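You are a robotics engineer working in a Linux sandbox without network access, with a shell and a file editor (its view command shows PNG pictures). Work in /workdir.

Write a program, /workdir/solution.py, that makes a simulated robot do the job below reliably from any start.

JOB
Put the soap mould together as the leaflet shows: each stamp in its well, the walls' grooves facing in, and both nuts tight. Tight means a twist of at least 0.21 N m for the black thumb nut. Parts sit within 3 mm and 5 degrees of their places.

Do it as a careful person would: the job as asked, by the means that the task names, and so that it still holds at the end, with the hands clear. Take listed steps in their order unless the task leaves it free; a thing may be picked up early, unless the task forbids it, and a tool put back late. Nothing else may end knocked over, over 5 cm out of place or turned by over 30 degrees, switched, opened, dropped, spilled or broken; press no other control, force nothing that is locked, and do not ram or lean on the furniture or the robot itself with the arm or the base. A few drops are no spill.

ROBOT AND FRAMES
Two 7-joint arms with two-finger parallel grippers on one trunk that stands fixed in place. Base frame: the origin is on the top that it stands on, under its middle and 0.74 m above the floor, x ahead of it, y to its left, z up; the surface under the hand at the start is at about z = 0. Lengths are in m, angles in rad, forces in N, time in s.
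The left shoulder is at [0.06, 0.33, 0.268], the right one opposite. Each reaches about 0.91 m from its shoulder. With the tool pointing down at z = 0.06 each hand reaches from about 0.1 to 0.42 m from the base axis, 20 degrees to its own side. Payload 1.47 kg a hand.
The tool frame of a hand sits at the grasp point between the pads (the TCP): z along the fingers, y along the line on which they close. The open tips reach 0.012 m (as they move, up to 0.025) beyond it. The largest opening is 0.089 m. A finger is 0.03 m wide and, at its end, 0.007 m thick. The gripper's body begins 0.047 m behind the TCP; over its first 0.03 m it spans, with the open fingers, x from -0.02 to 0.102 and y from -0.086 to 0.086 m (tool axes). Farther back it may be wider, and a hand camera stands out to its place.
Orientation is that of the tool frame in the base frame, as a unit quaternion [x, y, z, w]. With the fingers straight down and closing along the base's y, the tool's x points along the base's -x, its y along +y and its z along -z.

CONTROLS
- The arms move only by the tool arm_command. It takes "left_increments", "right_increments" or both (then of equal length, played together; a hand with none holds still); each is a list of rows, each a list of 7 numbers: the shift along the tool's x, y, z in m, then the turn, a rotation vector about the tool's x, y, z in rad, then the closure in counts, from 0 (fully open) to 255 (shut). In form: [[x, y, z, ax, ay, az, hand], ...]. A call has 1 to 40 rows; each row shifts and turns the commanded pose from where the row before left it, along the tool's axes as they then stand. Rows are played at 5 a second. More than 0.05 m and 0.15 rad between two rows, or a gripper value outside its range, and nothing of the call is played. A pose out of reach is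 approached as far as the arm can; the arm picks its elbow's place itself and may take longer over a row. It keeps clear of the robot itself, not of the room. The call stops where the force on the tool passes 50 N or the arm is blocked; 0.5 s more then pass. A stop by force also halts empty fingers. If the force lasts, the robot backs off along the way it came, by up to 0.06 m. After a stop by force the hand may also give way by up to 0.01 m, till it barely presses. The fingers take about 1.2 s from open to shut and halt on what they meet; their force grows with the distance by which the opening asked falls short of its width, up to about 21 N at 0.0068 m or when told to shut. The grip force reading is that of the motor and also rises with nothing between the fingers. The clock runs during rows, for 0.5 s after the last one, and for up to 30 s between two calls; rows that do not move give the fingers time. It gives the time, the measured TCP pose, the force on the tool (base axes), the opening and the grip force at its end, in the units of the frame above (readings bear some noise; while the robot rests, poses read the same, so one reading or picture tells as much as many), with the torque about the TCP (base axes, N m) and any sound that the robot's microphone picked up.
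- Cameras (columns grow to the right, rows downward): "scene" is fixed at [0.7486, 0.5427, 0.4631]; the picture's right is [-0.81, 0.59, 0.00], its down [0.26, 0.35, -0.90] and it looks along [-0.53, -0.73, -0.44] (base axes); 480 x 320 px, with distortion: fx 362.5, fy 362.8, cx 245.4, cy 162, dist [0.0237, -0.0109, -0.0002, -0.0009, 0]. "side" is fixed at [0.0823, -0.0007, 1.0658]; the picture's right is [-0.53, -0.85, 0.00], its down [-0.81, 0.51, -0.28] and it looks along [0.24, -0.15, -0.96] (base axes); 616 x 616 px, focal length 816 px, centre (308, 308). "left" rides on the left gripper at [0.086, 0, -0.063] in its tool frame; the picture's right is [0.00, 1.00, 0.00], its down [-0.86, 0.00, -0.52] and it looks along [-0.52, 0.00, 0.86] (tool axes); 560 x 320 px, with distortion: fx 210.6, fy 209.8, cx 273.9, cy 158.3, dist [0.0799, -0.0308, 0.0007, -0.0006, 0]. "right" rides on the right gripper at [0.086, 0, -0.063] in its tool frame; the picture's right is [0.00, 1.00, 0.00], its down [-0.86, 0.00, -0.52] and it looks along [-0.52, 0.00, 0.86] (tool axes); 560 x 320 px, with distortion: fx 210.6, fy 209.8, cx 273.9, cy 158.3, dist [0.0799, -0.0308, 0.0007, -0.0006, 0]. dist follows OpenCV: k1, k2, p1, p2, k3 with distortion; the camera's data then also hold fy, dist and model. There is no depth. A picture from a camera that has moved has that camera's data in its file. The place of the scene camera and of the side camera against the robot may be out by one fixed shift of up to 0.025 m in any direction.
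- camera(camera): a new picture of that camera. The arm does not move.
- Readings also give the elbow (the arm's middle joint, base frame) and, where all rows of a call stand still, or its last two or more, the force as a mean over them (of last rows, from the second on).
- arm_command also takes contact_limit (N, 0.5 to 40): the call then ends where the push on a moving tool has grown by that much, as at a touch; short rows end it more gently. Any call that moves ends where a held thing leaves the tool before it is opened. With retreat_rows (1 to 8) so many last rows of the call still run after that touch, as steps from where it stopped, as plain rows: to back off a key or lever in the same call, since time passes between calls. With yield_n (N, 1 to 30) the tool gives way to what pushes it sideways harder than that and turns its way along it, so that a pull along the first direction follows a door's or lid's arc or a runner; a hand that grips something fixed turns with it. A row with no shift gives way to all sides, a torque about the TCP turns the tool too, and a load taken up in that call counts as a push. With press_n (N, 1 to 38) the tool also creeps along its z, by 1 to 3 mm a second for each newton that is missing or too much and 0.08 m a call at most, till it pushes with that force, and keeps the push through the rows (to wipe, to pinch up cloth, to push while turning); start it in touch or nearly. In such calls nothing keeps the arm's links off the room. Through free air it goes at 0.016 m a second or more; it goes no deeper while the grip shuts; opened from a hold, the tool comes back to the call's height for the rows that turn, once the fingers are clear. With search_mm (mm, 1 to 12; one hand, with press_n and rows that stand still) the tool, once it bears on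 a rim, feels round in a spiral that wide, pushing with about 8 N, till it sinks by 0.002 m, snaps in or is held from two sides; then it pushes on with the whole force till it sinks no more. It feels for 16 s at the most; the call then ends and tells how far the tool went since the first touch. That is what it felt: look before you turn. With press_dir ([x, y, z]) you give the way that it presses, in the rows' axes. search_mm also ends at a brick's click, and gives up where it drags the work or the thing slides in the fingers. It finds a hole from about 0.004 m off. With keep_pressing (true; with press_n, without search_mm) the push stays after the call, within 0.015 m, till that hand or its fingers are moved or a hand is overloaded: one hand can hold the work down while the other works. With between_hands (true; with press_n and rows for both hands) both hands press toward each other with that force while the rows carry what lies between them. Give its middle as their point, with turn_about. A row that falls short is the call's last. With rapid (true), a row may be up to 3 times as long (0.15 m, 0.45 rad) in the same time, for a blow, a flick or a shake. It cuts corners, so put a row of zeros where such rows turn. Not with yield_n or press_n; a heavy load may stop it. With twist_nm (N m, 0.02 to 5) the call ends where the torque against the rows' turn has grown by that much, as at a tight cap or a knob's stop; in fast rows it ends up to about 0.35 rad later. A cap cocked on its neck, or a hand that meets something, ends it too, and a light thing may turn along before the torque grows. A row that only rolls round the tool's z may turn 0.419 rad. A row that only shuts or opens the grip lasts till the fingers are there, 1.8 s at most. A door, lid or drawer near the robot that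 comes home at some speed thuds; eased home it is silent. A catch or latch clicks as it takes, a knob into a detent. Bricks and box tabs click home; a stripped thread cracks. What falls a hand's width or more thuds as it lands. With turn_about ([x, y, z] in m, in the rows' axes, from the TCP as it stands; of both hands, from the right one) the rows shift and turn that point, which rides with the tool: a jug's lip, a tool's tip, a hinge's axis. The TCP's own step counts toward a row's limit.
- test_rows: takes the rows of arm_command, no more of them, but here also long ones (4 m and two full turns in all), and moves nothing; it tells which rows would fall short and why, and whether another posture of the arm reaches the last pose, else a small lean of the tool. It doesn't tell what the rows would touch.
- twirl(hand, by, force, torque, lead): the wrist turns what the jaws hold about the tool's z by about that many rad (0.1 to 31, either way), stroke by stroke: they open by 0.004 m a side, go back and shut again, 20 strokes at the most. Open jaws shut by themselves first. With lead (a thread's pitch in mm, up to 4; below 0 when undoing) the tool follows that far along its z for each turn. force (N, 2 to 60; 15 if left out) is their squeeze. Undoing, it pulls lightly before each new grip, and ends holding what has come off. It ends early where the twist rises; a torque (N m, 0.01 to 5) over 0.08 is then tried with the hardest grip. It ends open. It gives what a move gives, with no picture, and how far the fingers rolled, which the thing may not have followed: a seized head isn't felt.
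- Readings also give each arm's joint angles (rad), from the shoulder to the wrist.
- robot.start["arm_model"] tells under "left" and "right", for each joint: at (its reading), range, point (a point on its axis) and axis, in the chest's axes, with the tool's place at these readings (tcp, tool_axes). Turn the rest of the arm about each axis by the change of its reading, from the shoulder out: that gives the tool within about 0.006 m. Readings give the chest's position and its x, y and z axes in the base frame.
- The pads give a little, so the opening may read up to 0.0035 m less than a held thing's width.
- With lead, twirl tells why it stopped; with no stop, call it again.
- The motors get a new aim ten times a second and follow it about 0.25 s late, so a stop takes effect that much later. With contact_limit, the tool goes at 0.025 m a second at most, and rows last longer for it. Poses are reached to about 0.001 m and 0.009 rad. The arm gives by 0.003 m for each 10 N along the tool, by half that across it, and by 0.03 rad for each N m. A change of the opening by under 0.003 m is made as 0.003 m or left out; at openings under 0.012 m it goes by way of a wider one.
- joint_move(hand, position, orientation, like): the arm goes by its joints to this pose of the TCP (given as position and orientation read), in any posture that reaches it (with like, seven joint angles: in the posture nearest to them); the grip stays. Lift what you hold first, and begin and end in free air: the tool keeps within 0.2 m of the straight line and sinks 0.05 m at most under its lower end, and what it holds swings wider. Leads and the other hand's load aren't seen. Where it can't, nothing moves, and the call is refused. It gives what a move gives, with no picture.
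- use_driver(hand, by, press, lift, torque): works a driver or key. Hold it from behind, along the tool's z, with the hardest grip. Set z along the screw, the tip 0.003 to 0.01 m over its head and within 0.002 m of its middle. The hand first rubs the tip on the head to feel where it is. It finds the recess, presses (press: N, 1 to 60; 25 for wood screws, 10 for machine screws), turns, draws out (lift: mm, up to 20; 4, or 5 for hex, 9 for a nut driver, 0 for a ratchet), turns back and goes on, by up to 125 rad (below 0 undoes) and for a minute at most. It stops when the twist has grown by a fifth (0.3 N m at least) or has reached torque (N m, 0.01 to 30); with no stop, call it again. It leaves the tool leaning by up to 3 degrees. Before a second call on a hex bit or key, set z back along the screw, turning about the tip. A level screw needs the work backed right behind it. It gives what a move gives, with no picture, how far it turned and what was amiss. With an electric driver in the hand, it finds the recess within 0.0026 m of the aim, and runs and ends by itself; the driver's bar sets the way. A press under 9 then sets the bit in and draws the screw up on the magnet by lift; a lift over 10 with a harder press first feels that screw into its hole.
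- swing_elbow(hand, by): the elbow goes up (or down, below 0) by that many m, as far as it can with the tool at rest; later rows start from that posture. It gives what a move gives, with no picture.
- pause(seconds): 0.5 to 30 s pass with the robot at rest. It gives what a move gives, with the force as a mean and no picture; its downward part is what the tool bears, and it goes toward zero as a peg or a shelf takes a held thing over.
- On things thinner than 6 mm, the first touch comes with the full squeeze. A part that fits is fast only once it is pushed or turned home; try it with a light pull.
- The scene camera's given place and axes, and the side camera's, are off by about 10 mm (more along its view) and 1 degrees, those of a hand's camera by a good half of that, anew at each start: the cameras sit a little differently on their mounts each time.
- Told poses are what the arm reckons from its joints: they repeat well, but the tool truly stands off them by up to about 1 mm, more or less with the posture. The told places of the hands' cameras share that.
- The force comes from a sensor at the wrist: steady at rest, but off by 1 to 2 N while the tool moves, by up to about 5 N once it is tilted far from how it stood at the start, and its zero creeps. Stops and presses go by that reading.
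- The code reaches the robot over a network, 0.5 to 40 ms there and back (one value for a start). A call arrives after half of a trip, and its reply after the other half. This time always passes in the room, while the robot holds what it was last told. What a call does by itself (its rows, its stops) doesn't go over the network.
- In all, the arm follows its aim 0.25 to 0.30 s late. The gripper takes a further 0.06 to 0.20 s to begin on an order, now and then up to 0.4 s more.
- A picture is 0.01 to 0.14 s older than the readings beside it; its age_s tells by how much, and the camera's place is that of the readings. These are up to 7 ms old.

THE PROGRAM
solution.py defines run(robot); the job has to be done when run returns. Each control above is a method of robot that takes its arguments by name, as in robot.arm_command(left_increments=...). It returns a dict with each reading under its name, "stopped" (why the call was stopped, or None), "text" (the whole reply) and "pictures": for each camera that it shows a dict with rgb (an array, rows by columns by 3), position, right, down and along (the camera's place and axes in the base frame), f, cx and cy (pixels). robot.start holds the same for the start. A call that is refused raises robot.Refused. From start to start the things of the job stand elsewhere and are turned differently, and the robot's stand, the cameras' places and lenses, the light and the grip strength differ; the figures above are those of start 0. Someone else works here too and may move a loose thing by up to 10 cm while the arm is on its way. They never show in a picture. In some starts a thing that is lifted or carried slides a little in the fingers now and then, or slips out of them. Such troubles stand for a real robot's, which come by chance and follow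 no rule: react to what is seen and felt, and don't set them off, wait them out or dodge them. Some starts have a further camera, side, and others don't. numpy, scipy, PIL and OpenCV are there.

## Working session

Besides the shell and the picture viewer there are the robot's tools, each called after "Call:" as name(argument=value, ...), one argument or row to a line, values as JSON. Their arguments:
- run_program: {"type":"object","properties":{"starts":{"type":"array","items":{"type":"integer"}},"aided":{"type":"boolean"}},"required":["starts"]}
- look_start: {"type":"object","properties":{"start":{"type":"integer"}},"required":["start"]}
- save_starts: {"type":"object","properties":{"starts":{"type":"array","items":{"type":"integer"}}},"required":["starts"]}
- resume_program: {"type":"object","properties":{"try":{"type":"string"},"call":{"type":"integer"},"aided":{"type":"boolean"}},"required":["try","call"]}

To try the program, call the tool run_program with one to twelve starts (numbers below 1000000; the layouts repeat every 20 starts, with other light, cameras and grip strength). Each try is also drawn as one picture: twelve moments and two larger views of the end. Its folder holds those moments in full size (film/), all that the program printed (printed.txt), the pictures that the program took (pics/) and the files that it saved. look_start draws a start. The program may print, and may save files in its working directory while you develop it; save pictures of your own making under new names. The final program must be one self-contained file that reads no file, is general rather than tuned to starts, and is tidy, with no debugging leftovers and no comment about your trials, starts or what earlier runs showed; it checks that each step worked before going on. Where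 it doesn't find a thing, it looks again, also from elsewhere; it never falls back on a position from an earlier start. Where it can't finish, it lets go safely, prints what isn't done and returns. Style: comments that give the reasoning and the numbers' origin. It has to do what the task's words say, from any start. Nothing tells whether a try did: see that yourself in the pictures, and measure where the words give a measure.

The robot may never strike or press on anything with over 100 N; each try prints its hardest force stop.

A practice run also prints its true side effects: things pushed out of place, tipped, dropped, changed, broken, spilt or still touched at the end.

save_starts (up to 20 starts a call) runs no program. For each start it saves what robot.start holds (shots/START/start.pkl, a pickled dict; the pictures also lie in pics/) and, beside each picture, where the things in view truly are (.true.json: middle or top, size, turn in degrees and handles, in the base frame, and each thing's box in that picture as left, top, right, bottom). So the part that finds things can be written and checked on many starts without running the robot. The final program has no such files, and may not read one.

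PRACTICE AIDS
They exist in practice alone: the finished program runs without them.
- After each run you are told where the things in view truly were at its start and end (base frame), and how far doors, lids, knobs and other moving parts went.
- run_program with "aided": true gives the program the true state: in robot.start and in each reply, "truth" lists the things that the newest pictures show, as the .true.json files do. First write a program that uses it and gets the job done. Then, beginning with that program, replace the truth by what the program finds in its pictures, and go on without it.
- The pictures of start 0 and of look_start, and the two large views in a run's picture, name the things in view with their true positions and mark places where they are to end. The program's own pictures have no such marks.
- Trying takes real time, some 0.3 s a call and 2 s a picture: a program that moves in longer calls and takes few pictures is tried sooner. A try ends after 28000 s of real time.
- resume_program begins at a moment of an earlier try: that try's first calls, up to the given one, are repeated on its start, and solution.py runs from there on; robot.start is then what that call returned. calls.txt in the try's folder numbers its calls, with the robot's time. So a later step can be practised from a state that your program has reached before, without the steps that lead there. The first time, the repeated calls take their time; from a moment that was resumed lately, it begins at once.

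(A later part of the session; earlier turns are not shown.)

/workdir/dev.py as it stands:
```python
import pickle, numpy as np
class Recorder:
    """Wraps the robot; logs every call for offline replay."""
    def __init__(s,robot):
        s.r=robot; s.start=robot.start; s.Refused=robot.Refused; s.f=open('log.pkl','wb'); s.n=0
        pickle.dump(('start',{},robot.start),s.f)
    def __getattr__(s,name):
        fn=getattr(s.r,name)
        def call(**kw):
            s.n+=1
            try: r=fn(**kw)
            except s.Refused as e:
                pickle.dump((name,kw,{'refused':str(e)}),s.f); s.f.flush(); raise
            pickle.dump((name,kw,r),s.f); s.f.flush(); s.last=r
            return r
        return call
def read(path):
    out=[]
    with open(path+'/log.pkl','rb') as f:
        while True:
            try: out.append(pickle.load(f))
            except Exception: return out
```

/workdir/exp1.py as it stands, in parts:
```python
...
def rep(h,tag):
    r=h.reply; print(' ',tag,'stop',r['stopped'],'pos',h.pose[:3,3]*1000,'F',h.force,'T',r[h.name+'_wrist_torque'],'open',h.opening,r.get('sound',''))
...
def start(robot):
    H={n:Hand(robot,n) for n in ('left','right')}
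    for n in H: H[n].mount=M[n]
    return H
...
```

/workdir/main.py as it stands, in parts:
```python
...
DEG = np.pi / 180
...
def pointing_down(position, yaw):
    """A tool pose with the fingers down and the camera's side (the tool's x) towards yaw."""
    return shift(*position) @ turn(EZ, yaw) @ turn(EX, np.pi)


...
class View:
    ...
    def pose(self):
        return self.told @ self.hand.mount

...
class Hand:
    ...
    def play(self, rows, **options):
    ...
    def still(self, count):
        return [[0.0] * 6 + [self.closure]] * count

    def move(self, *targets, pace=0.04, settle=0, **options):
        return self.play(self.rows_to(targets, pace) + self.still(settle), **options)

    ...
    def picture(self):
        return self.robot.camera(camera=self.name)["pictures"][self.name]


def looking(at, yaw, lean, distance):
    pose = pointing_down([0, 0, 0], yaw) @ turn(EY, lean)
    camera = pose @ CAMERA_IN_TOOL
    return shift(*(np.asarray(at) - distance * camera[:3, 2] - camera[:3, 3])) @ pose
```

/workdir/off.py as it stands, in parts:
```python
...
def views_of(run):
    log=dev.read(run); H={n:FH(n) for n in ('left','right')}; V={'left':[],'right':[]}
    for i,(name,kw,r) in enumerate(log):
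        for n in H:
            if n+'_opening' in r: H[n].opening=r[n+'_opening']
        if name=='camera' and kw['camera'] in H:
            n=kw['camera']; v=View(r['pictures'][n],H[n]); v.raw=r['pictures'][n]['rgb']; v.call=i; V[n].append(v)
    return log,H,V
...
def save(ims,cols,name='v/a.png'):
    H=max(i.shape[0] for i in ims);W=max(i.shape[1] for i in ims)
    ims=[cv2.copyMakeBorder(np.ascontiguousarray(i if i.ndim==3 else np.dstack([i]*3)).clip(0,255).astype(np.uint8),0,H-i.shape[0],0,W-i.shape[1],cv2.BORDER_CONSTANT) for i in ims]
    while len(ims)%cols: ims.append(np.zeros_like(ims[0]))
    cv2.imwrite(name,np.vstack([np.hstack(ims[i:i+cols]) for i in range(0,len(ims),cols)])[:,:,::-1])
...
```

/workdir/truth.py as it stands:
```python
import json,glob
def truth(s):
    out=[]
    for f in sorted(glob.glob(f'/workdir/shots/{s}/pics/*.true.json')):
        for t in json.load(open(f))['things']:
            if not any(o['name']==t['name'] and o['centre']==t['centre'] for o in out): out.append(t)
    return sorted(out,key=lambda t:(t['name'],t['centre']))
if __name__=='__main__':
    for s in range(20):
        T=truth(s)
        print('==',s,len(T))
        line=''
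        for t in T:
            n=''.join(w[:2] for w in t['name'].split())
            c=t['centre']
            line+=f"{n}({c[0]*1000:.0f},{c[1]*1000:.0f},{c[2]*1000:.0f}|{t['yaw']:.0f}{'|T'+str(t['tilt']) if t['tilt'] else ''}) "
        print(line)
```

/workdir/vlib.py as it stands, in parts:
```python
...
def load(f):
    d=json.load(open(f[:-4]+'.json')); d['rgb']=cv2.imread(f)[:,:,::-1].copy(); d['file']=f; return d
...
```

Call:
run_program(
  starts=[0],
)

```text
start 0: the program ran to its end; ended at 231 s after 155 calls; force stops 2, the hardest at 54 N; side effects: none; picture: runs/009_start0/film.png
truly, at the start (base frame, m): soap mould base middle [0.367, -0.155, 0.047], turned -88.0 degrees; long wall middle [0.239, 0.149, 0.028], turned 90.0 degrees; short wall middle [0.395, 0.213, 0.028], turned 90.0 degrees; cross divider middle [0.447, 0.215, 0.028], turned -90.0 degrees; long wall middle [0.291, 0.149, 0.028], turned 90.0 degrees; short wall middle [0.395, 0.085, 0.028], turned 90.0 degrees; cross divider middle [0.447, 0.081, 0.028], turned -90.0 degrees; long divider middle [0.343, 0.149, 0.028], turned -90.0 degrees; lavender stamp middle [0.222, -0.318, 0.007], turned -157.0 degrees; lavender stamp middle [0.233, -0.383, 0.015], turned -149.0 degrees; pine stamp middle [0.398, -0.376, 0.015], turned 177.0 degrees; pine stamp middle [0.399, -0.434, 0.015], turned -176.0 degrees; honey stamp middle [0.451, -0.366, 0.015], turned -90.0 degrees; honey stamp middle [0.451, -0.436, 0.015], turned -90.0 degrees; clamp bar middle [0.37, -0.499, 0.022], turned -4.0 degrees; black thumb nut middle [0.335, -0.578, 0.009], turned 124.0 degrees
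truly, at the end (base frame, m): soap mould base middle [0.367, -0.155, 0.047], turned -88.0 degrees; long wall middle [0.31, -0.158, 0.074], turned -88.0 degrees; short wall middle [0.395, 0.213, 0.028], turned 90.0 degrees; cross divider middle [0.447, 0.215, 0.028], turned -90.0 degrees; long wall middle [0.424, -0.153, 0.075], turned 92.0 degrees; short wall middle [0.395, 0.085, 0.028], turned 90.0 degrees; cross divider middle [0.447, 0.081, 0.028], turned -90.0 degrees; long divider middle [0.343, 0.149, 0.028], turned -90.0 degrees; lavender stamp middle [0.222, -0.318, 0.007], turned -157.0 degrees; lavender stamp middle [0.233, -0.383, 0.015], turned -149.0 degrees; pine stamp middle [0.34, -0.156, 0.035], turned 179.0 degrees; pine stamp middle [0.394, -0.155, 0.035], turned -176.0 degrees; honey stamp middle [0.397, -0.216, 0.035], turned -95.0 degrees; honey stamp middle [0.343, -0.218, 0.035], turned -90.0 degrees; clamp bar middle [0.37, -0.499, 0.022], turned -4.0 degrees; black thumb nut middle [0.335, -0.578, 0.009], turned 124.0 degrees
5  102.3] F [ 0.  -0.4  0.4] T [0.06, -0.01, 0.01] open 0.0101 
  err [ 1.71  0.91 25.35  0.03  2.27  0.17]
  open stop None pos [ 310.  -160.5  102.2] F [ 0.  -0.1  0. ] T [0.01, 0.01, 0.01] open 0.0191 
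long wall truth [291. 149.  28.   0.   0.  90.] fit [290.65 148.74  26.99  -0.05   0.04  89.92] 0.95 105
  down stop None pos [289.8 148.9  54.8] F [0.1 0.4 0. ] T [-0.05, 0.03, 0.02] open 0.0281 
  shut stop None pos [289.9 148.9  54.6] F [ 0.2  0.3 -0.2] T [-0.05, -0.02, 0.03] open 0.0101 
  up stop None pos [290.2 149.2 169.6] F [ 0.  -0.1 -1. ] T [0.02, 0.01, 0.01] open 0.0101 
  in hand [ 0.03  0.05 -1.82 -0.01  0.05  0.05] 0.71 71 base [ 0.63 -0.42  0.72 -0.14  0.05  0.14] 0.56 265
  err [-0.01  0.76 43.49 -0.15  0.26  0.07]
  entry stop stopped in row 9 (left hand): the force on the tool changed by as much as was asked; the commanded pose now lies on the row's line, as far along as the tool got pos [ 423.7 -153.7  116.9] F [-0.1  0.6  0.1] T [-0.06, 0.01, 0.01] open 0.0101 
  err [-0.13  0.05 35.89 -0.15  0.42  0.07]
  search stop stopped in row 3 (left hand): it sank and bears again, or is held from two sides; the commanded pose is now the measured one pos [ 424.4 -152.4  103.5] F [ 1.8 -1.  -0.3] T [-0.06, -0.1, -0.14] open 0.0101 
   t: 225.7
left_position: [0.4244, -0.1524, 0.1035]
left_orientation: [0.725, -0.689, -0.005, 0.0]
left_ft_force: [1.8, -1.0, -0.3]
left_mean force: [-0.81, 1.48, 6.62]
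left_wrist_torque: [-0.06, -0.1, -0.14]
left_opening: 0.0101
left_finger_force: 20.7
left_joint angles: [0.386, 0.71, 0.7, 1.574, -0.503, 1.054, -0.298]
left_elbow: [0.253, 0.2149, 0.4639]
right_position: [0.3059, -0.4989, 0.3488]
right_orientation: [1.0, -0.002, -0.005, 0.001]
right_ft_force: [0.5, 0.1, 0.3]
right_mean force: [0.3
  err [ 1.51 -0.53 22.49  0.24 -0.32  0.72]
  slide stop stopped in row 5 (left hand): the force on the tool changed by as much as was asked; the commanded pose now lies on the row's line, as far along as the tool got pos [ 424.4 -153.   100.7] F [ 0.7 -0.2  0.5] T [-0.02, 0.02, -0.05] open 0.0101 
  err [ 0.87 -0.56 19.69  0.16 -0.23  0.56]
  seat stop stopped in row 4 (left hand): the force on the tool changed by as much as was asked; the commanded pose now lies on the row's line, as far along as the tool got pos [ 424.4 -153.   100.7] F [0.2 0.1 0.2] T [-0.06, 0.0, -0.05] open 0.0101 
  err [ 0.91 -0.6  19.69  0.08 -0.31  0.4 ]
  open stop None pos [ 424.4 -153.   100.6] F [-0.1 -0.1  0.1] T [0.0, 0.0, 0.01] open 0.0191
```

```bash
cd /workdir && cut -c1-260 runs/009_start0/printed.txt | sed 's/stopped in row \([0-9]*\) ([a-z]* hand): /R\1 /; s/the force on the tool changed by as much as was asked; the commanded pose now lies on the row.s line, as far along as the tool got/touch/' | grep -v '^left_\|^right_' | head -90
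```

```text
honey stamp truth [ 451. -436.   15.    0.    0.  -90.] fit [ 452.07 -436.33   14.48   -0.04   -0.02  -90.  ] 0.72 98
  down stop None pos [ 451.8 -436.4   36.2] F [ 0.  -0.1  0.2] T [0.01, 0.0, 0.0] open 0.0538 
  shut stop None pos [ 451.8 -436.3   36.3] F [0.  0.  0.5] T [-0.01, 0.01, 0.0] open 0.0351 
  up stop None pos [ 451.4 -436.5  169.1] F [ 0.1 -0.3 -0.2] T [0.03, 0.01, -0.01] open 0.0351 
  in hand [-2.08 -0.19 -0.81 -0.   -0.13  0.  ] 0.65 80 base [ 0.55  0.66  0.72  0.07 -0.09  0.27] 0.63 216
  err [-0.9   0.83  8.24  0.17 -0.29  0.17]
  entry stop R9 touch pos [ 343.3 -217.6   57.9] F [0.2 0.  0.5] T [-0.01, 0.06, 0.0] open 0.0351 
  err [-0.96  0.68  0.24  0.11 -0.14  0.17]
  seat stop R3 touch pos [ 343.2 -217.6   57.9] F [0.4 0.2 0.5] T [-0.02, 0.08, 0.0] open 0.0351 
  err [-1.03  0.75  0.24  0.11 -0.14  0.17]
  open stop None pos [ 343.2 -217.6   57.8] F [ 0.1 -0.2  0.1] T [0.02, 0.02, 0.0] open 0.0445 
honey stamp truth [ 451. -366.   15.    0.    0.  -90.] fit [ 451.83 -366.35   14.28   -0.01   -0.04  -90.  ] 0.65 97
  down stop None pos [ 451.3 -366.1   37.7] F [-0.2  0.   0.2] T [0.0, -0.02, 0.01] open 0.0542 
  shut stop None pos [ 451.3 -366.1   37.8] F [ 0.3 -0.2  0.4] T [0.01, 0.01, 0.01] open 0.0351 
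  up stop None pos [ 451.5 -366.2  170.8] F [ 0.  -0.2 -0.2] T [0.03, 0.01, 0.01] open 0.0351 
  in hand [-2.23 -0.27 -1.59  0.01 -0.66 -0.  ] 0.79 81 base [ 0.14  0.66  0.46 -0.13 -0.02  0.19] 0.68 220
  err [ 0.11 -1.75 26.68 -2.63 -0.07 -0.97]
  entry stop R2 touch pos [ 399.2 -214.8   86.4] F [-0.4  0.   1. ] T [-0.02, -0.01, 0.0] open 0.0351 
  err [ 0.11 -1.75 26.68 -2.63 -0.07 -1.07]
  search stop R3 the force on the tool passed its limit at 50 N (the readings are from after the stop); the commanded pose is now the measured one pos [ 397.4 -210.    83.8] F [-0.6  1.5  0.3] T [0.08, 0.0, 0.02] open 0.0351 
   t: 55.4
  err [ 2.26  2.79 24.08 -2.89 -0.09 -1.18]
  seat stop R4 touch pos [ 398.9 -209.7   83.1] F [-0.2  1.2  0.4] T [-0.02, -0.03, 0.01] open 0.0351 
  err [ 3.56  1.87 23.39 -3.04 -0.15 -1.18]
  open stop None pos [ 398.4 -210.1   84.6] F [-2.2  1.5  5.9] T [-0.17, -0.17, -0.02] open 0.0441 
pine stamp truth [ 398. -376.   15.    0.    0.  177.] fit [ 398.8  -376.75   13.69   -0.03    0.05  177.  ] 0.67 98
  down stop None pos [ 397.4 -376.4   37. ] F [-0.1  0.   0.3] T [-0.02, -0.01, 0.01] open 0.0542 
  shut stop None pos [ 397.4 -376.5   37.1] F [-0.1 -0.3  0.6] T [0.0, -0.01, 0.01] open 0.0355 
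  up stop None pos [ 397.  -376.3  169.6] F [-0.2 -0.2  0.1] T [0.01, -0.02, 0.01] open 0.0355 
  in hand [-0.13  0.1  -1.58 -0.01 -5.22  0.  ] 0.64 78 base [ 0.56  0.76  0.68  0.06 -0.07  0.18] 0.67 248
  err [-0.13  1.45  9.36  0.14 -0.28 -0.21]
  entry stop R9 touch pos [ 341.1 -154.7   61.6] F [ 0.  -0.3  0.4] T [0.04, 0.01, 0.01] open 0.0351 
  err [ 0.15  1.46  1.76  0.14 -0.28 -0.21]
  seat stop R3 touch pos [ 341.1 -154.7   61.6] F [ 0.  -0.2  0.4] T [0.0, 0.03, 0.01] open 0.0351 
  err [ 0.15  1.46  1.76  0.14 -0.28 -0.21]
  open stop None pos [ 341.2 -154.6   61.5] F [ 0.  -0.1  0. ] T [0.01, 0.0, 0.01] open 0.0441 
pine stamp truth [ 399. -434.   15.   -0.   -0. -176.] fit [ 400.11 -434.43   14.33    0.02   -0.05 -176.  ] 0.69 97
  down stop None pos [ 400.9 -435.7   39.2] F [0.  0.1 0.1] T [-0.02, 0.01, 0.01] open 0.0538 
  shut stop None pos [ 400.7 -435.6   39. ] F [-0.1  0.3  0.6] T [-0.01, 0.02, 0.0] open 0.0351 
  up stop None pos [ 401.2 -434.4  171.8] F [ 0.1 -0.1 -0.2] T [0.0, 0.01, 0.0] open 0.0351 
  in hand [-2.57 -0.25 -1.43 -0.   -0.88 -0.  ] 0.73 81 base [ 0.39  0.99  0.68 -0.07 -0.13  0.14] 0.66 275
  err [-0.88 -0.64  9.27 -0.1   0.41  0.2 ]
  entry stop R9 touch pos [ 396.6 -153.6   63.7] F [-0.6 -0.4  0.2] T [0.02, -0.02, 0.01] open 0.0351 
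  err [-0.86 -0.77  2.77 -0.1   0.41  0.2 ]
  search stop R3 it sank and bears again, or is held from two sides; the commanded pose is now the measured one pos [ 394.1 -155.    59.1] F [0.3 0.1 0.4] T [0.0, 0.0, 0.02] open 0.0351 
   t: 110.4
  err [-3.22  0.22 -1.88  0.43 -0.42  1.07]
  seat stop R3 touch pos [ 394.2 -154.9   58.9] F [ 0.5  0.3 -0.1] T [0.0, 0.01, 0.01] open 0.0351 
  err [-3.08  0.22 -2.08  0.43 -0.42  1.07]
  open stop None pos [ 394.1 -154.9   58.8] F [ 0.1 -0.1  0. ] T [0.0, 0.03, 0.01] open 0.0445 
lavender stamp truth [ 222. -318.    7.   -0.   -0. -157.] fit [ 223.56 -318.65    6.22   -0.09   -0.09 -157.  ] 0.66 97
  down stop None pos [ 225.9 -318.3   49. ] F [-0.3 -0.2  0.3] T [0.02, -0.03, 0.01] open 0.0542 
  shut stop None pos [ 225.9 -318.3   48.9] F [-0.2 -0.2  0.3] T [0.02, -0.03, 0.01] open 0.0 
  up stop None pos [ 228.2 -317.7  189.9] F [0. 0. 0.] T [-0.02, 0.01, 0.01] open 0.0 
  in hand [ 0.49  0.24 -0.18 -0.01  0.5   0.  ] 0.26 81 base [ 0.91  1.15  0.48 -0.1  -0.03  0.1 ] 0.67 420
  err [ 2.02 -1.81 26.59  0.61  0.51  0.19]
  entry stop None pos [343.2 -94.4  95.3] F [ 0.1 -0.2  0.1] T [0.03, 0.01, 0.01] open 0.0 
  err [ 2.52 -1.75 17.69  0.61  0.51  0.19]
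  seat stop None pos [342.9 -94.4  91.6] F [0.  0.  0.4] T [-0.01, 0.0, 0.01] open 0.0 
  err [ 2.32 -1.54 13.99  0.61  0.51  0.19]
  open stop None pos [342.9 -94.4  91.6] F [ 0.3 -0.2  0.3] T [0.02, 0.05, 0.01] open 0.0433 
lavender stamp truth [ 233. -383.   15.   -0.   -0. -149.] fit [ 234.09 -383.44   14.65   -0.07   -0.04 -149.  ] 0.74 89
  down stop None pos [ 236.5 -382.6   57.1] F [-0.1  0.2 -0.1] T [-0.03, -0.01, 0.01] open 0.0542 
  shut stop None pos [ 236.6 -382.6   57.1] F [0.1 0.1 0.1] T [-0.02, 0.02, 0.01] open 0.0 
  up stop None pos [ 238.5 -382.9  189.5] F [0.  0.  0.2] T [0.0, 0.01, -0.01] open 0.0 
  in hand [ 0.11  0.26 -0.42  0.    0.71 -0.  ] 0.22 80 base [ 1.01  1.05  0.52 -0.08 -0.08  0.12] 0.7 392
  err [ 2.08 -2.12 25.95  0.59  0.48 -0.29]
  entry stop None pos [397.6 -92.3  94.8] F [ 0.2 -0.2  0.2] T [0.01, 0.04, 0.01] open 0.0 
  err [ 2.44 -2.09 17.25  0.63  0.59 -0.29]
  seat stop None pos [397.3 -92.   90.5] F [-0.1  0.   0.2] T [-0.01, 0.0, 0.01] open 0.0 
  err [ 2.53 -1.69 12.95  0.59  0.48 -0.29]
  open stop None pos [397.2 -92.   90.4] F [ 0.1 -0.2  0.1] T [0.02, 0.03, 0.01] open 0.0441 
long wall truth [239. 149.  28.   0.   0.  90.] fit [238.52 148.23  26.93   0.02  -0.02  89.95] 0.84 105
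  down stop None pos [238.1 149.   53.6] F [0.1 0.  0.1] T [0.0, 0.03, 0.01] open 0.0285 
  shut stop None pos [238.1 149.   53.4] F [ 0.2 -0.2  0. ] T [0.04, -0.01, -0.01] open 0.0101 
  up stop None pos [238.2 148.7 168.3] F [ 0.1  0.1 -1. ] T [-0.02, 0.01, 0.01] open 0.0101 
  in hand [ 1.33  0.39  0.95 -0.06 -1.83  0.03] 0.71 70 base [-0.11 -0.45  0.54  0.08  0.03  0.1 ] 0.74 238
  err [-0.67  0.14 40.32 -0.01  0.33  0.34]
  entry stop R6 touch pos [ 309.6 -158.1  115.5] F [ 0.3 -0.9 -0.1] T [0.02, -0.02, 0.03] open 0.0101 
  err [ 0.11  0.54 38.52  0.08  0.41  0.33]
  search stop R3 it sank and bears again, or is held from two sides; the commanded pose is now the measured one pos [ 310.  -160.4  102.4] F [ 0.  -0.5  0.3] T [0.05, 0.0, 0.01] open 0.0101 
   t: 189.5
  err [ 1.57  0.85 25.45  0.11  2.35  0.17]
  slide stop R3 touch pos [ 310.  -160.5  102.3] F [ 0.  -0.6  0.4] T [0.1, 0.0, 0.0] open 0.0101 
  err [ 1.67  0.84 25.35  0.11  2.35  0.17]
  seat stop R3 touch pos [ 310.1 -160.5  102.3] F [ 0.  -0.4  0.4] T [0.06, -0.01, 0.01] open 0.0101 
  err [ 1.71  0.91 25.35  0.03  2.27  0.17]
  open stop None pos [ 310.  -160.5  102.2] F [ 0.  -0.1  0. ] T [0.01, 0.01, 0.01] open 0.0191 
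long wall truth [291. 149.  28.   0.   0.  90.] fit [290.65 148.74  26.99  -0.05   0.04  89.92] 0.95 105
  down stop None pos [289.8 148.9  54.8] F [0.1 0.4 0. ] T [-0.05, 0.03, 0.02] open 0.0281 
```

View /workdir/runs/009_start0/film.png

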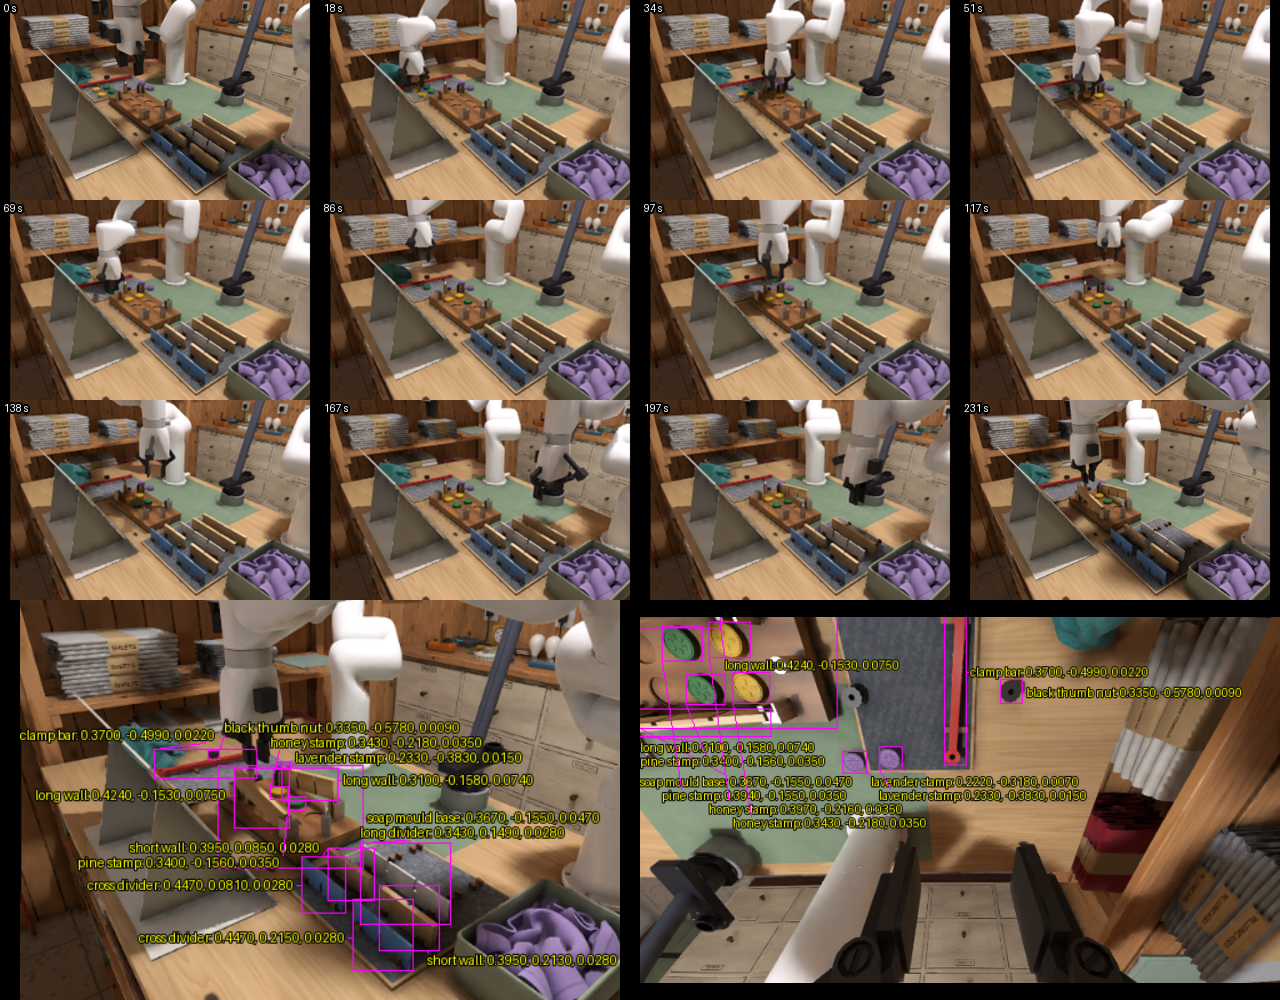

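```bash
cd /workdir && cat > lg.py <<'E'
import sys,dev,re,numpy as np
np.set_printoptions(suppress=True,precision=1,linewidth=200)
run=sys.argv[1]; a=int(sys.argv[2]); b=int(sys.argv[3])
import glob
run=glob.glob(f'runs/{run}*')[0]
for i,(name,kw,r) in enumerate(dev.read(run)):
    if not a<=i<=b or name=='start': continue
    if name=='camera': print(i,'camera',kw['camera']); continue
    if 'refused' in r: print(i,name,'REFUSED',r['refused']); continue
    h=kw.get('hand') or ('left' if 'left_increments' in kw else 'right')
    rows=np.array(kw.get(h+'_increments',[[0]*7]))
    o={k:(round(v,3) if isinstance(v,float) else v) for k,v in kw.items() if 'incr' not in k}
    if name=='test_rows': print(i,'test',h,r['text'][:150].replace('\n',' ')); continue
    st=(r.get('stopped') or '').replace('the force on the tool changed by as much as was asked','touch').replace("; the commanded pose now lies on the row's line, as far along as the tool got",'').replace('stopped in row ','R').replace(' hand','')
    print(i,'' if name=='arm_command' else name,h[0],len(rows),rows[:,:3].sum(0)*1000,int(rows[-1,6]),o or '','->',np.array(r[h+'_position'])*1000,'F',np.array(r[h+'_ft_force']),'o',r[h+'_opening'],st,r.get('sound',''))
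E
python lg.py 009 58 82; python lg.py 009 118 135
```

```text
58  r 3 [ -2.6  -0.  -29.9] 129  -> [ 340.6 -155.    91.4] F [-0.1 -0.2 -0.1] o 0.0441  
59  r 2 [ -6.7  -0.1 -78.1] 129  -> [ 341.3 -155.3  169.3] F [0.  0.  0.1] o 0.0441  
60  r 8 [-156.5  238.3    7.4] 129  -> [ 400.6 -434.   172.3] F [-0.2 -0.3  0.3] o 0.0441  
61  r 1 [0. 0. 0.] 99  -> [ 400.8 -433.9  171.1] F [-0.3 -0.3  0. ] o 0.0538  
62  r 4 [ 0.   0.  77.8] 99  -> [ 400.5 -434.6   94. ] F [-0.3 -0.1  0. ] o 0.0538  
63 camera right
64  r 1 [ 0.5  1.1 37.8] 99  -> [ 400.9 -435.8   56.1] F [ 0.1 -0.4  0.2] o 0.0538  
65  r 4 [-0. -0. 17.] 99 {'contact_limit': 5} -> [ 400.9 -435.7   39.2] F [0.  0.1 0.1] o 0.0538  
66  r 1 [0. 0. 0.] 255  -> [ 400.7 -435.6   39. ] F [-0.1  0.3  0.6] o 0.0351  
67  r 2 [  0.   0. -30.] 255  -> [ 401.4 -435.9   69.5] F [-0.2 -0.2 -0.2] o 0.0351  
68  r 3 [  -0.     0.  -102.5] 255  -> [ 401.2 -434.4  171.8] F [ 0.1 -0.1 -0.2] o 0.0351  
69  r 7 [ 193.4 -202.3   -0. ] 255  -> [ 393.8 -154.3  170. ] F [-0.1 -0.3  0. ] o 0.0351  
70  r 5 [-0.   0.  87.1] 255  -> [ 393.7 -155.6   83.5] F [ 0.  -0.3  0.1] o 0.0351  
71 camera right
72  r 4 [ 3.6  0.6 12.9] 255  -> [ 396.5 -153.5   70.2] F [-0.1 -0.3 -0.2] o 0.0351  
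73  r 9 [ 0.2 -0.   9. ] 255 {'contact_limit': 3} -> [ 396.6 -153.6   63.7] F [-0.6 -0.4  0.2] o 0.0351 R9 (right): touch 
74  r 3 [0. 0. 0.] 255 {'press_n': 8, 'search_mm': 3} -> [ 394.1 -155.    59.1] F [0.3 0.1 0.4] o 0.0351 R3 (right): it sank and bears again, or is held from two sides; the commanded pose is now the measured one 
75  r 3 [0.  0.  2.1] 255 {'contact_limit': 3} -> [ 394.2 -154.9   58.9] F [ 0.5  0.3 -0.1] o 0.0351 R3 (right): touch 
76  r 1 [0. 0. 0.] 129  -> [ 394.1 -154.9   58.8] F [ 0.1 -0.1  0. ] o 0.0445  
77  r 3 [ -0.3  -0.2 -30. ] 129  -> [ 393.8 -155.2   89.1] F [ 0.  -0.2 -0.1] o 0.0445  
78  r 3 [ -0.8  -0.5 -81.1] 129  -> [ 393.7 -154.9  170.6] F [ 0.4 -0.3  0.1] o 0.0445  
79  r 6 [-237.    -9.6    1.5] 129  -> [ 221.6 -317.4  169.9] F [ 0.2 -0.1  0. ] o 0.0445  
80  r 1 [0. 0. 0.] 99  -> [ 221.7 -317.3  169.9] F [-0.1 -0.2 -0.1] o 0.0542  
81  r 5 [-0.  -0.  85.8] 99  -> [ 222.1 -317.9   84.9] F [-0.1  0.   0. ] o 0.0542  
82 camera right
118  l 4 [-0. -0. 52.] 174  -> [238.4 149.9 116.5] F [-0.2 -0.1 -0.4] o 0.0285  
119 camera left
120  l 1 [-0.8 -0.5 37. ] 174  -> [238.2 148.3  79.4] F [-0.2  0.2 -0.2] o 0.0285  
121  l 6 [ 0.  0. 26.] 174 {'contact_limit': 5} -> [238.1 149.   53.6] F [0.1 0.  0.1] o 0.0285  
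122  l 1 [0. 0. 0.] 255  -> [238.1 149.   53.4] F [ 0.2 -0.2  0. ] o 0.0101  
123  l 2 [  0.   0. -30.] 255  -> [237.9 149.   84. ] F [ 0.1 -0.1 -0.7] o 0.0101  
124  l 3 [  0.   0. -85.] 255  -> [238.2 148.7 168.3] F [ 0.1  0.1 -1. ] o 0.0101  
125  l 23 [ 29.1 200.8  -0. ] 255  -> [ 310.5 -158.1  166.8] F [ 0.   0.1 -0.4] o 0.0101  
126  l 3 [-0.  -0.  34.5] 255  -> [ 309.7 -157.6  132.7] F [ 0.  -0.1 -0.7] o 0.0101  
127 camera left
128  l 4 [-0.4  0.9 15.5] 255  -> [ 309.2 -157.3  117.3] F [ 0.2 -0.4 -0.4] o 0.0101  
129  l 9 [0.3 0.  9. ] 255 {'contact_limit': 3} -> [ 309.6 -158.1  115.5] F [ 0.3 -0.9 -0.1] o 0.0101 R6 (left): touch 
130  l 3 [0. 0. 0.] 255 {'press_n': 8, 'search_mm': 3} -> [ 310.  -160.4  102.4] F [ 0.  -0.5  0.3] o 0.0101 R3 (left): it sank and bears again, or is held from two sides; the commanded pose is now the measured one 
131  l 12 [ 1.7  0.1 23.4] 255 {'contact_limit': 6} -> [ 310.  -160.5  102.3] F [ 0.  -0.6  0.4] o 0.0101 R3 (left): touch 
132  l 30 [ 2.1  0.1 29.2] 255 {'contact_limit': 3} -> [ 310.1 -160.5  102.3] F [ 0.  -0.4  0.4] o 0.0101 R3 (left): touch 
133  l 1 [0. 0. 0.] 202  -> [ 310.  -160.5  102.2] F [ 0.  -0.1  0. ] o 0.0191  
134  l 3 [ -2.2  -0.1 -29.9] 202  -> [ 309.9 -160.4  132.1] F [-0.2 -0.1 -0.1] o 0.0191  
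135  l 1 [ -2.7  -0.1 -37.6] 202  -> [ 310.4 -160.3  171. ] F [0.1 0.1 0. ] o 0.0191  
```

```bash
cd /workdir && cat > t3.py <<'E'
from off import *
log,H,V=views_of('runs/009_start0')
save([cv2.resize(v.raw,None,fx=1.5,fy=1.5) for v in V['left']+V['right'][:2]],2)
E
python t3.py
```

```text
(no output)
```

View /workdir/v/a.png

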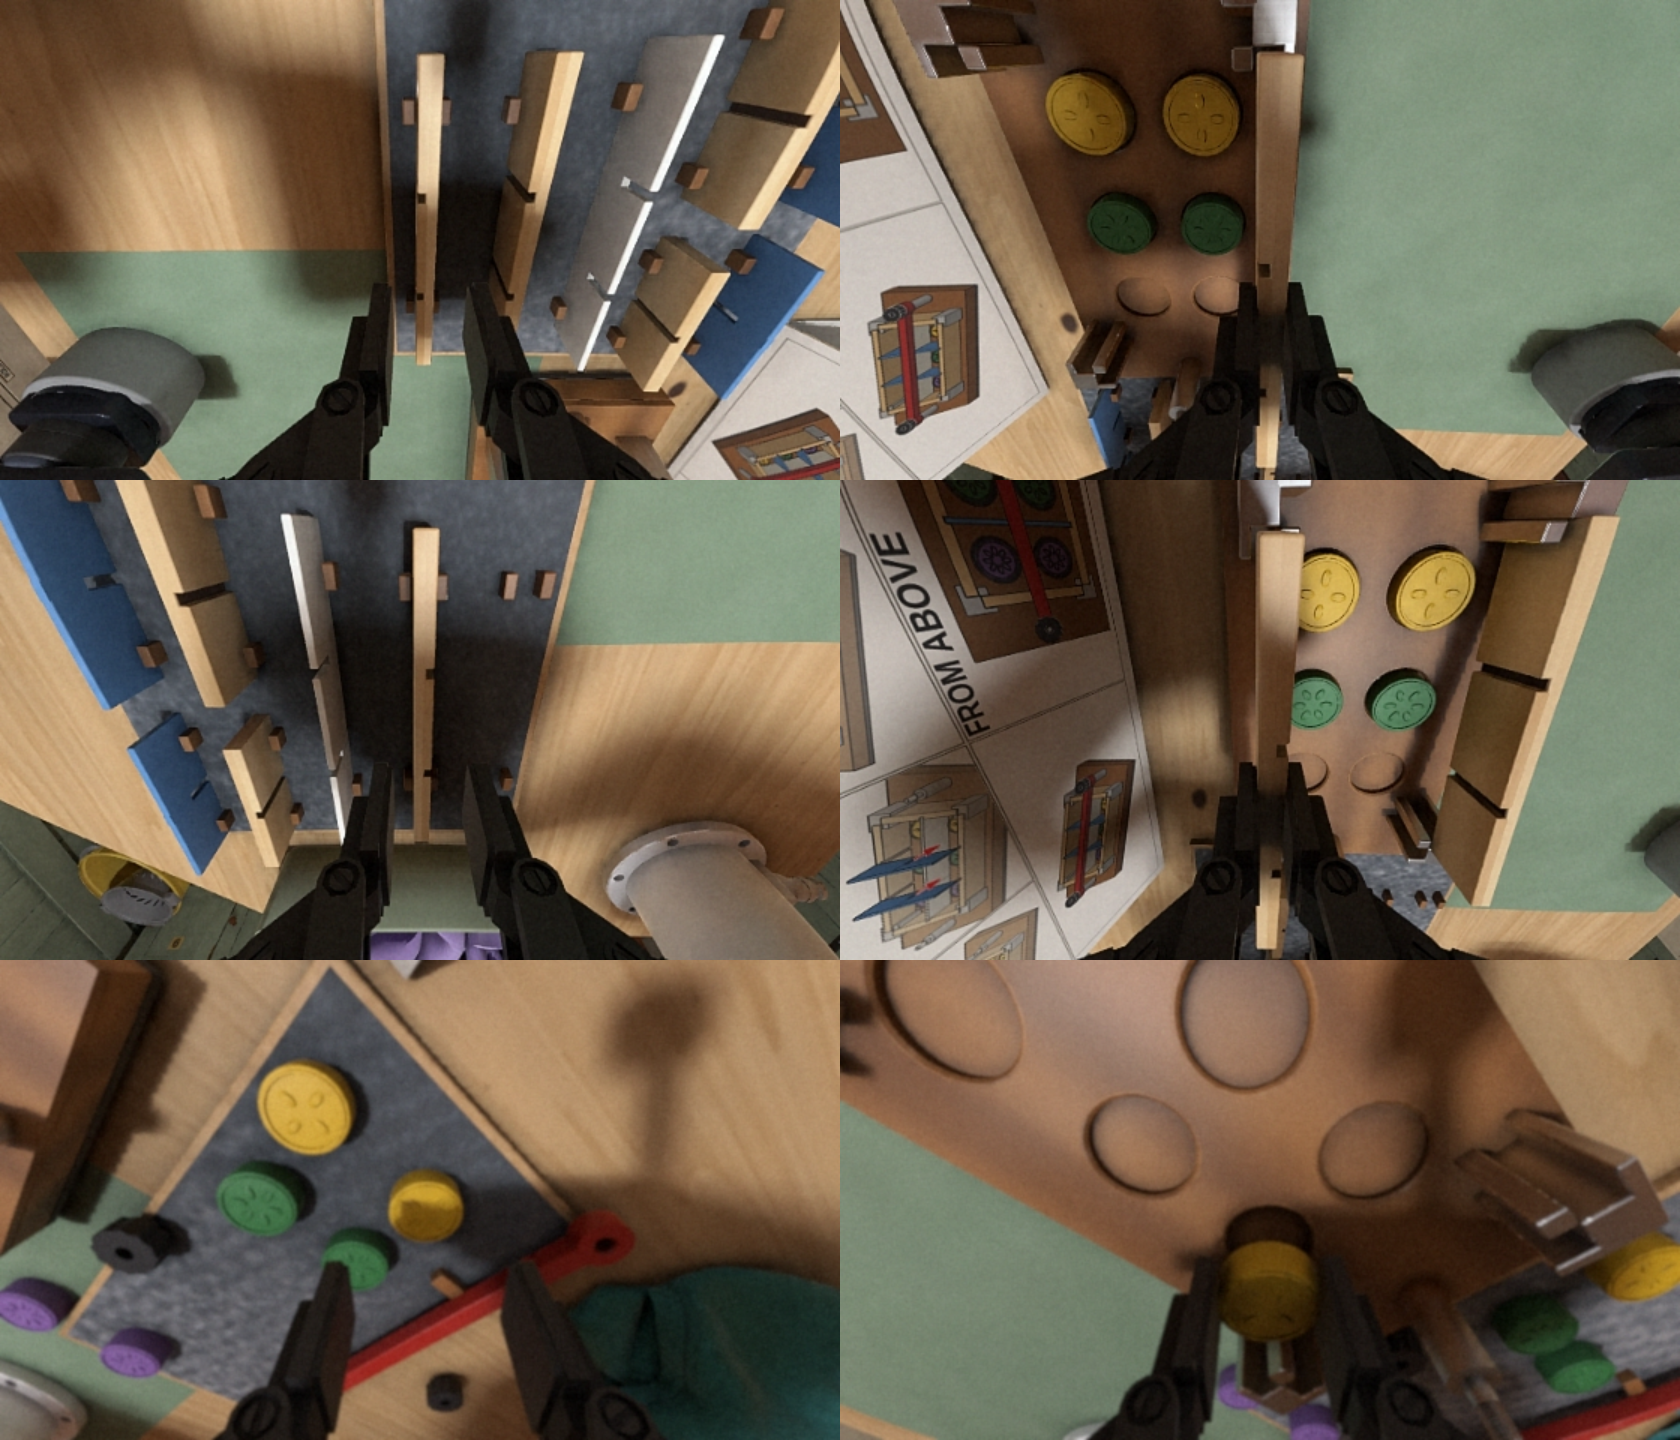

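```bash
cd /workdir && python lg.py 009 82 90; python - <<'E'
import dev
L=dev.read('runs/009_start0')
for i in (83,84): print(L[i][1],L[i][2]['text'][:1200])
E
```

```text
82 camera right
83  r 1 [ 0.6  1.6 37.8] 99  -> [ 224.6 -318.1   57.2] F [-0.2  0.   0.2] o 0.0542  
84  r 4 [ 0.  0. 17.] 99 {'contact_limit': 5} -> [ 225.9 -318.3   49. ] F [-0.3 -0.2  0.3] o 0.0542  
85  r 1 [0. 0. 0.] 255  -> [ 225.9 -318.3   48.9] F [-0.2 -0.2  0.3] o 0.0  
86  r 2 [  0.   0. -30.] 255  -> [ 226.9 -317.6   79.6] F [-0.2  0.2 -0.2] o 0.0  
87  r 3 [   0.     0.  -110.5] 255  -> [ 228.2 -317.7  189.9] F [0. 0. 0.] o 0.0  
88  r 7 [241.  -77.7  -0. ] 255  -> [343.4 -92.8 187.4] F [ 0.3 -0.1  0.2] o 0.0  
89  r 4 [ 0.  0. 69.] 255  -> [342.3 -93.1 118.9] F [0.  0.  0.2] o 0.0  
90 camera right
{'right_increments': [[0.000643569077681691, 0.0015568946930686334, 0.03777037037037044, 9.786131529917642e-33, 1.183845062690529e-32, -1.5503671784230805e-16, 99]]} t: 121.1
left_position: [0.2995, 0.4998, 0.3295]
left_orientation: [1.0, 0.0, 0.0, -0.002]
left_ft_force: [0.2, 0.2, 0.0]
left_wrist_torque: [-0.02, 0.04, 0.02]
left_opening: 0.0889
left_finger_force: 0.1
left_joint angles: [-0.258, -0.661, -0.248, 2.307, -0.155, 1.48, -0.442]
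left_elbow: [-0.079, 0.307, 0.5301]
right_position: [0.2246, -0.3181, 0.0572]
right_orientation: [0.925, 0.381, -0.002, -0.001]
right_ft_force: [-0.2, 0.0, 0.2]
right_wrist_torque: [0.0, -0.02, 0.01]
right_opening: 0.0542
right_finger_force: 0.0
right_joint angles: [0.878, -2.018, -1.442, 3.163, -1.428, 2.019, 0.12]
right_elbow: [-0.0709, -0.569, 0.1469]
right hand out of reach, approached as far as the arm can: row 1 (row 1: joint 2, 4 at its end (1 is at the shoulder); short by 0.01 m and 0.0 rad)
right joints allow a turn about the tool's z of: [2.967, -1.92]
chest position: [-0.0001, 0.0001, 0.268]
chest axes: [[1.0, 0.0001, 0.0], [-0.0001, 1.0, 0.0], [0.0, 0.0, 1.0]]
stops so far: 2, the hardest at 54 N
{'right_increments': [[0.0, 5.551115123125783e-17, 0.004249999999999997, -1.4865771758238974e-32, -2.9641265550334795e-33, 4.598694340586184e-17, 99], [0.0, 5.551115123125783e-17, 0.004249999999999997, 0.0, -9.70361868697616e-33, 1.3401577416544657e-16, 99], [2.7755575615628914e-17, 0.0, 0.004250000000000004, -1.232595164407831e-32, 6.548332362532226e-33, 0.0, 99], [2.7755575615628914e-17, 0.0, 0.004249999999999993, -1.232595164407831e-32, 1.1830285830270251e-32, -9.47634626983522e-17, 99]], 'contact_limit': 5} t: 122.3
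left_position: [0.2995, 0.4997, 0.3295]
left_orientation: [1.0, 0.0, 0.0, -0.002]
left_ft_force: [0.1, 0.0, -0.2]
left_wrist_torque: [0.01, 0.02, 0.01]
left_opening: 0.0889
left_finger_force: 0.1
left_joint angles: [-0.258, -0.661, -0.248, 2.309, -0.155, 1.48, -0.442]
left_elbow: [-0.079, 0.307, 0.5301]
right_position: [0.2259, -0.3183, 0.049]
right_orientation: [0.924, 0.381, -0.005, -0.001]
right_ft_force: [-0.3, -0.2, 0.3]
right_wrist_torque: [0.02, -0.03, 0.01]
right_opening: 0.0542
right_finger_force: 0.1
right_joint angles: [0.857, -2.016, -1.515, 3.166, -1.496, 2.023, 0.105]
right_elbow: [-0.0741, -0.565, 0.1442]
right hand out of reach, approached as far as the arm can: row 3 (row 3: joint 2, 4 at its end (1 is at the shoulder); short by 0.005 m and 0.0 rad)
right joints allow a turn about the tool's z of: [2.793, -1.92]
chest position: [-0.0001, 0.0001, 0.268]
chest axes: [[1.0, 0.0, 0.0], [0.0, 1.0, 0.0], [0.0, 0.0, 1.0]]
stops so far: 2, the hardest at 54 N
```

```bash
cd /workdir && python - <<'E'
import pickle,json
s=pickle.load(open('shots/0/start.pkl','rb'))
print(s.keys())
print(json.dumps(s['arm_model']['right']))
print(s['text'])
s=pickle.load(open('shots/7/start.pkl','rb'))
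print(json.dumps(s['arm_model']['left']))
E
python - <<'E'
import sys; sys.path.insert(0,'/workdir')
import dev
L=dev.read('/workdir/runs/009_start0')
for i in list(range(76,90))+list(range(98,106)):
    r=L[i][2]
    if 'right_elbow' in r: print(i,r['right_position'],r['right_joint angles'],r['right_elbow'])
print(L[84][2].keys())
E
```

```text
dict_keys(['stopped', 'text', 't', 'left_position', 'left_orientation', 'left_ft_force', 'left_wrist_torque', 'left_opening', 'left_finger_force', 'left_joint angles', 'left_elbow', 'right_position', 'right_orientation', 'right_ft_force', 'right_wrist_torque', 'right_opening', 'right_finger_force', 'right_joint angles', 'right_elbow', 'chest position', 'chest axes', 'pictures', 'arm_model'])
{"at": [-1.06116, -0.53494, 0.49166, 2.11988, 0.24347, 1.50517, 2.49512], "range": [[-3.05433, 3.05433], [-2.02458, 2.05949], [-3.05433, 3.05433], [-0.05236, 3.15905], [-3.05433, 3.05433], [-1.65806, 3.10669], [-3.05433, 3.05433]], "point": [[0.06, -0.33, 0.0], [0.06, -0.33, 0.0], [-0.0129, -0.1996, 0.2521], [0.0282, -0.2223, 0.2757], [0.3163, -0.416, 0.3283], [0.3163, -0.416, 0.3283], [0.377, -0.4618, 0.2313]], "axis": [[0.0, 0.0, 1.0], [0.8729, 0.4878, 0.0], [-0.2487, 0.445, 0.8603], [0.5715, 0.7846, -0.2407], [0.7969, -0.6006, -0.0656], [0.6018, 0.7986, -0.0001], [-0.0001, -0.0001, -1.0]], "slides": [false, false, false, false, false, false, false], "tcp": [0.377, -0.4618, 0.0815], "tool_axes": [[-1.0, -0.0006, 0.0001], [-0.0006, 1.0, -0.0001], [-0.0001, -0.0001, -1.0]]}
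t: 0.0
left_position: [0.4581, -0.0673, 0.23]
left_orientation: [-0.001, 1.0, 0.0, -0.001]
left_ft_force: [0.0, 0.0, 0.0]
left_wrist_torque: [0.0, 0.0, 0.0]
left_opening: 0.0889
left_finger_force: 0.1
left_joint angles: [0.663, 0.314, 0.141, 1.637, -0.047, 1.196, -2.325]
left_elbow: [0.166, 0.2381, 0.5311]
right_position: [0.3773, -0.4616, 0.3494]
right_orientation: [0.0, 1.0, 0.0, 0.0]
right_ft_force: [0.0, 0.0, 0.0]
right_wrist_torque: [0.0, 0.0, 0.0]
right_opening: 0.0889
right_finger_force: 0.1
right_joint angles: [-1.061, -0.536, 0.492, 2.121, 0.243, 1.504, 2.496]
right_elbow: [0.0282, -0.222, 0.544]
chest position: [-0.0001, 0.0001, 0.268]
chest axes: [[1.0, 0.0, 0.0], [0.0, 1.0, 0.0], [0.0, 0.0, 1.0]]
{"at": [0.83601, -0.26162, -0.16354, 1.96908, -0.04259, 1.43152, -2.45777], "range": [[-3.05433, 3.05433], [-2.02458, 2.05949], [-3.05433, 3.05433], [-0.05236, 3.15905], [-3.05433, 3.05433], [-1.65806, 3.10669], [-3.05433, 3.05433]], "point": [[0.06, 0.33, 0.0], [0.06, 0.33, 0.0], [0.0092, 0.3862, 0.2831], [0.0491, 0.3549, 0.2965], [0.3224, 0.1363, 0.3254], [0.3224, 0.1363, 0.3254], [0.3813, 0.0884, 0.2284]], "axis": [[0.0, 0.0, -1.0], [0.7419, 0.6705, 0.0], [0.1735, -0.1919, -0.966], [0.6265, 0.7782, -0.0421], [-0.7676, 0.6256, 0.1394], [0.6317, 0.7752, 0.0001], [0.0004, -0.0005, 1.0]], "slides": [false, false, false, false, false, false, false], "tcp": [0.3812, 0.0884, 0.0786], "tool_axes": [[-1.0, -0.0001, 0.0004], [-0.0001, 1.0, 0.0005], [-0.0004, 0.0005, -1.0]]}
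76 [0.3941, -0.1549, 0.0588] [0.257, 0.028, 0.223, 2.571, -0.003, 0.555, -0.325] [0.1139, -0.3039, 0.56]
77 [0.3938, -0.1552, 0.0891] [0.258, -0.059, 0.223, 2.553, 0.028, 0.656, -0.347] [0.0902, -0.3099, 0.5639]
78 [0.3937, -0.1549, 0.1706] [0.265, -0.236, 0.211, 2.456, 0.066, 0.927, -0.377] [0.0398, -0.3238, 0.5651]
79 [0.2216, -0.3174, 0.1699] [0.131, -1.271, -0.049, 3.028, -0.047, 1.386, -0.658] [-0.202, -0.3669, 0.4049]
80 [0.2217, -0.3173, 0.1699] [0.131, -1.271, -0.049, 3.028, -0.047, 1.386, -0.656] [-0.202, -0.3669, 0.4049]
81 [0.2221, -0.3179, 0.0849] [0.799, -1.644, -1.068, 3.157, -1.065, 1.639, 0.03] [-0.112, -0.573, 0.2721]
83 [0.2246, -0.3181, 0.0572] [0.878, -2.018, -1.442, 3.163, -1.428, 2.019, 0.12] [-0.0709, -0.569, 0.1469]
84 [0.2259, -0.3183, 0.049] [0.857, -2.016, -1.515, 3.166, -1.496, 2.023, 0.105] [-0.0741, -0.565, 0.1442]
85 [0.2259, -0.3183, 0.0489] [0.857, -2.016, -1.515, 3.166, -1.496, 2.023, 0.105] [-0.0741, -0.565, 0.1442]
86 [0.2269, -0.3176, 0.0796] [0.983, -1.934, -1.243, 3.115, -1.244, 1.948, 0.175] [-0.0541, -0.5898, 0.1799]
87 [0.2282, -0.3177, 0.1899] [1.227, -1.695, -0.702, 2.864, -0.735, 1.908, 0.26] [-0.0081, -0.6201, 0.2709]
88 [0.3434, -0.0928, 0.1874] [2.091, -0.901, -1.169, 2.381, -0.822, 1.335, 0.592] [0.2101, -0.4939, 0.466]
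89 [0.3423, -0.0931, 0.1189] [2.14, -0.883, -1.36, 2.477, -0.955, 1.159, 0.634] [0.222, -0.4871, 0.463]
98 [0.2373, -0.3824, 0.1894] [1.018, -1.744, -0.763, 2.815, -0.824, 1.984, -0.005] [-0.0641, -0.6, 0.255]
99 [0.2361, -0.3824, 0.1123] [0.737, -1.721, -1.044, 3.011, -1.058, 1.799, -0.161] [-0.127, -0.561, 0.2499]
101 [0.2365, -0.3831, 0.0739] [0.651, -1.709, -1.251, 3.07, -1.253, 1.745, -0.199] [-0.142, -0.5469, 0.244]
102 [0.2365, -0.3826, 0.0571] [0.614, -1.681, -1.347, 3.093, -1.347, 1.707, -0.215] [-0.1491, -0.541, 0.2467]
103 [0.2366, -0.3826, 0.0571] [0.614, -1.681, -1.349, 3.094, -1.349, 1.705, -0.215] [-0.15, -0.5401, 0.2471]
104 [0.237, -0.3831, 0.0874] [0.679, -1.717, -1.175, 3.053, -1.183, 1.765, -0.185] [-0.137, -0.552, 0.245]
105 [0.2385, -0.3829, 0.1895] [0.895, -1.639, -0.752, 2.831, -0.785, 1.871, -0.106] [-0.0958, -0.5831, 0.2859]
dict_keys(['stopped', 'text', 't', 'left_position', 'left_orientation', 'left_ft_force', 'left_wrist_torque', 'left_opening', 'left_finger_force', 'left_joint angles', 'left_elbow', 'right_position', 'right_orientation', 'right_ft_force', 'right_wrist_torque', 'right_opening', 'right_finger_force', 'right_joint angles', 'right_elbow', 'right hand out of reach, approached as far as the arm can', "right joints allow a turn about the tool's z of", 'chest position', 'chest axes', 'stops so far', 'pictures'])
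```

```bash
cd /workdir
cat > solution.py <<'E'
import sys
sys.path.insert(0,'/workdir')
from exp1 import *
def run(robot):
    robot=Recorder(robot)
    H=start(robot); l,r=H['left'],H['right']
    l.closure=255; r.closure=129
    r.move(pointing_down([0.3,-0.45,0.3],0))
    r.move(looking([0.31,-0.24,0.05],60*DEG,-20*DEG,0.2),settle=2); r.picture()
    for n in (4,8,12,16,20,25,30):
        l.play(l.still(10),press_n=n); rep(l,f'press {n}'); print(l.reply['left_mean force'])
        if l.pose[2,3]<0.08: break
    r.picture(); l.picture()
E
```

```text
(no output)
```

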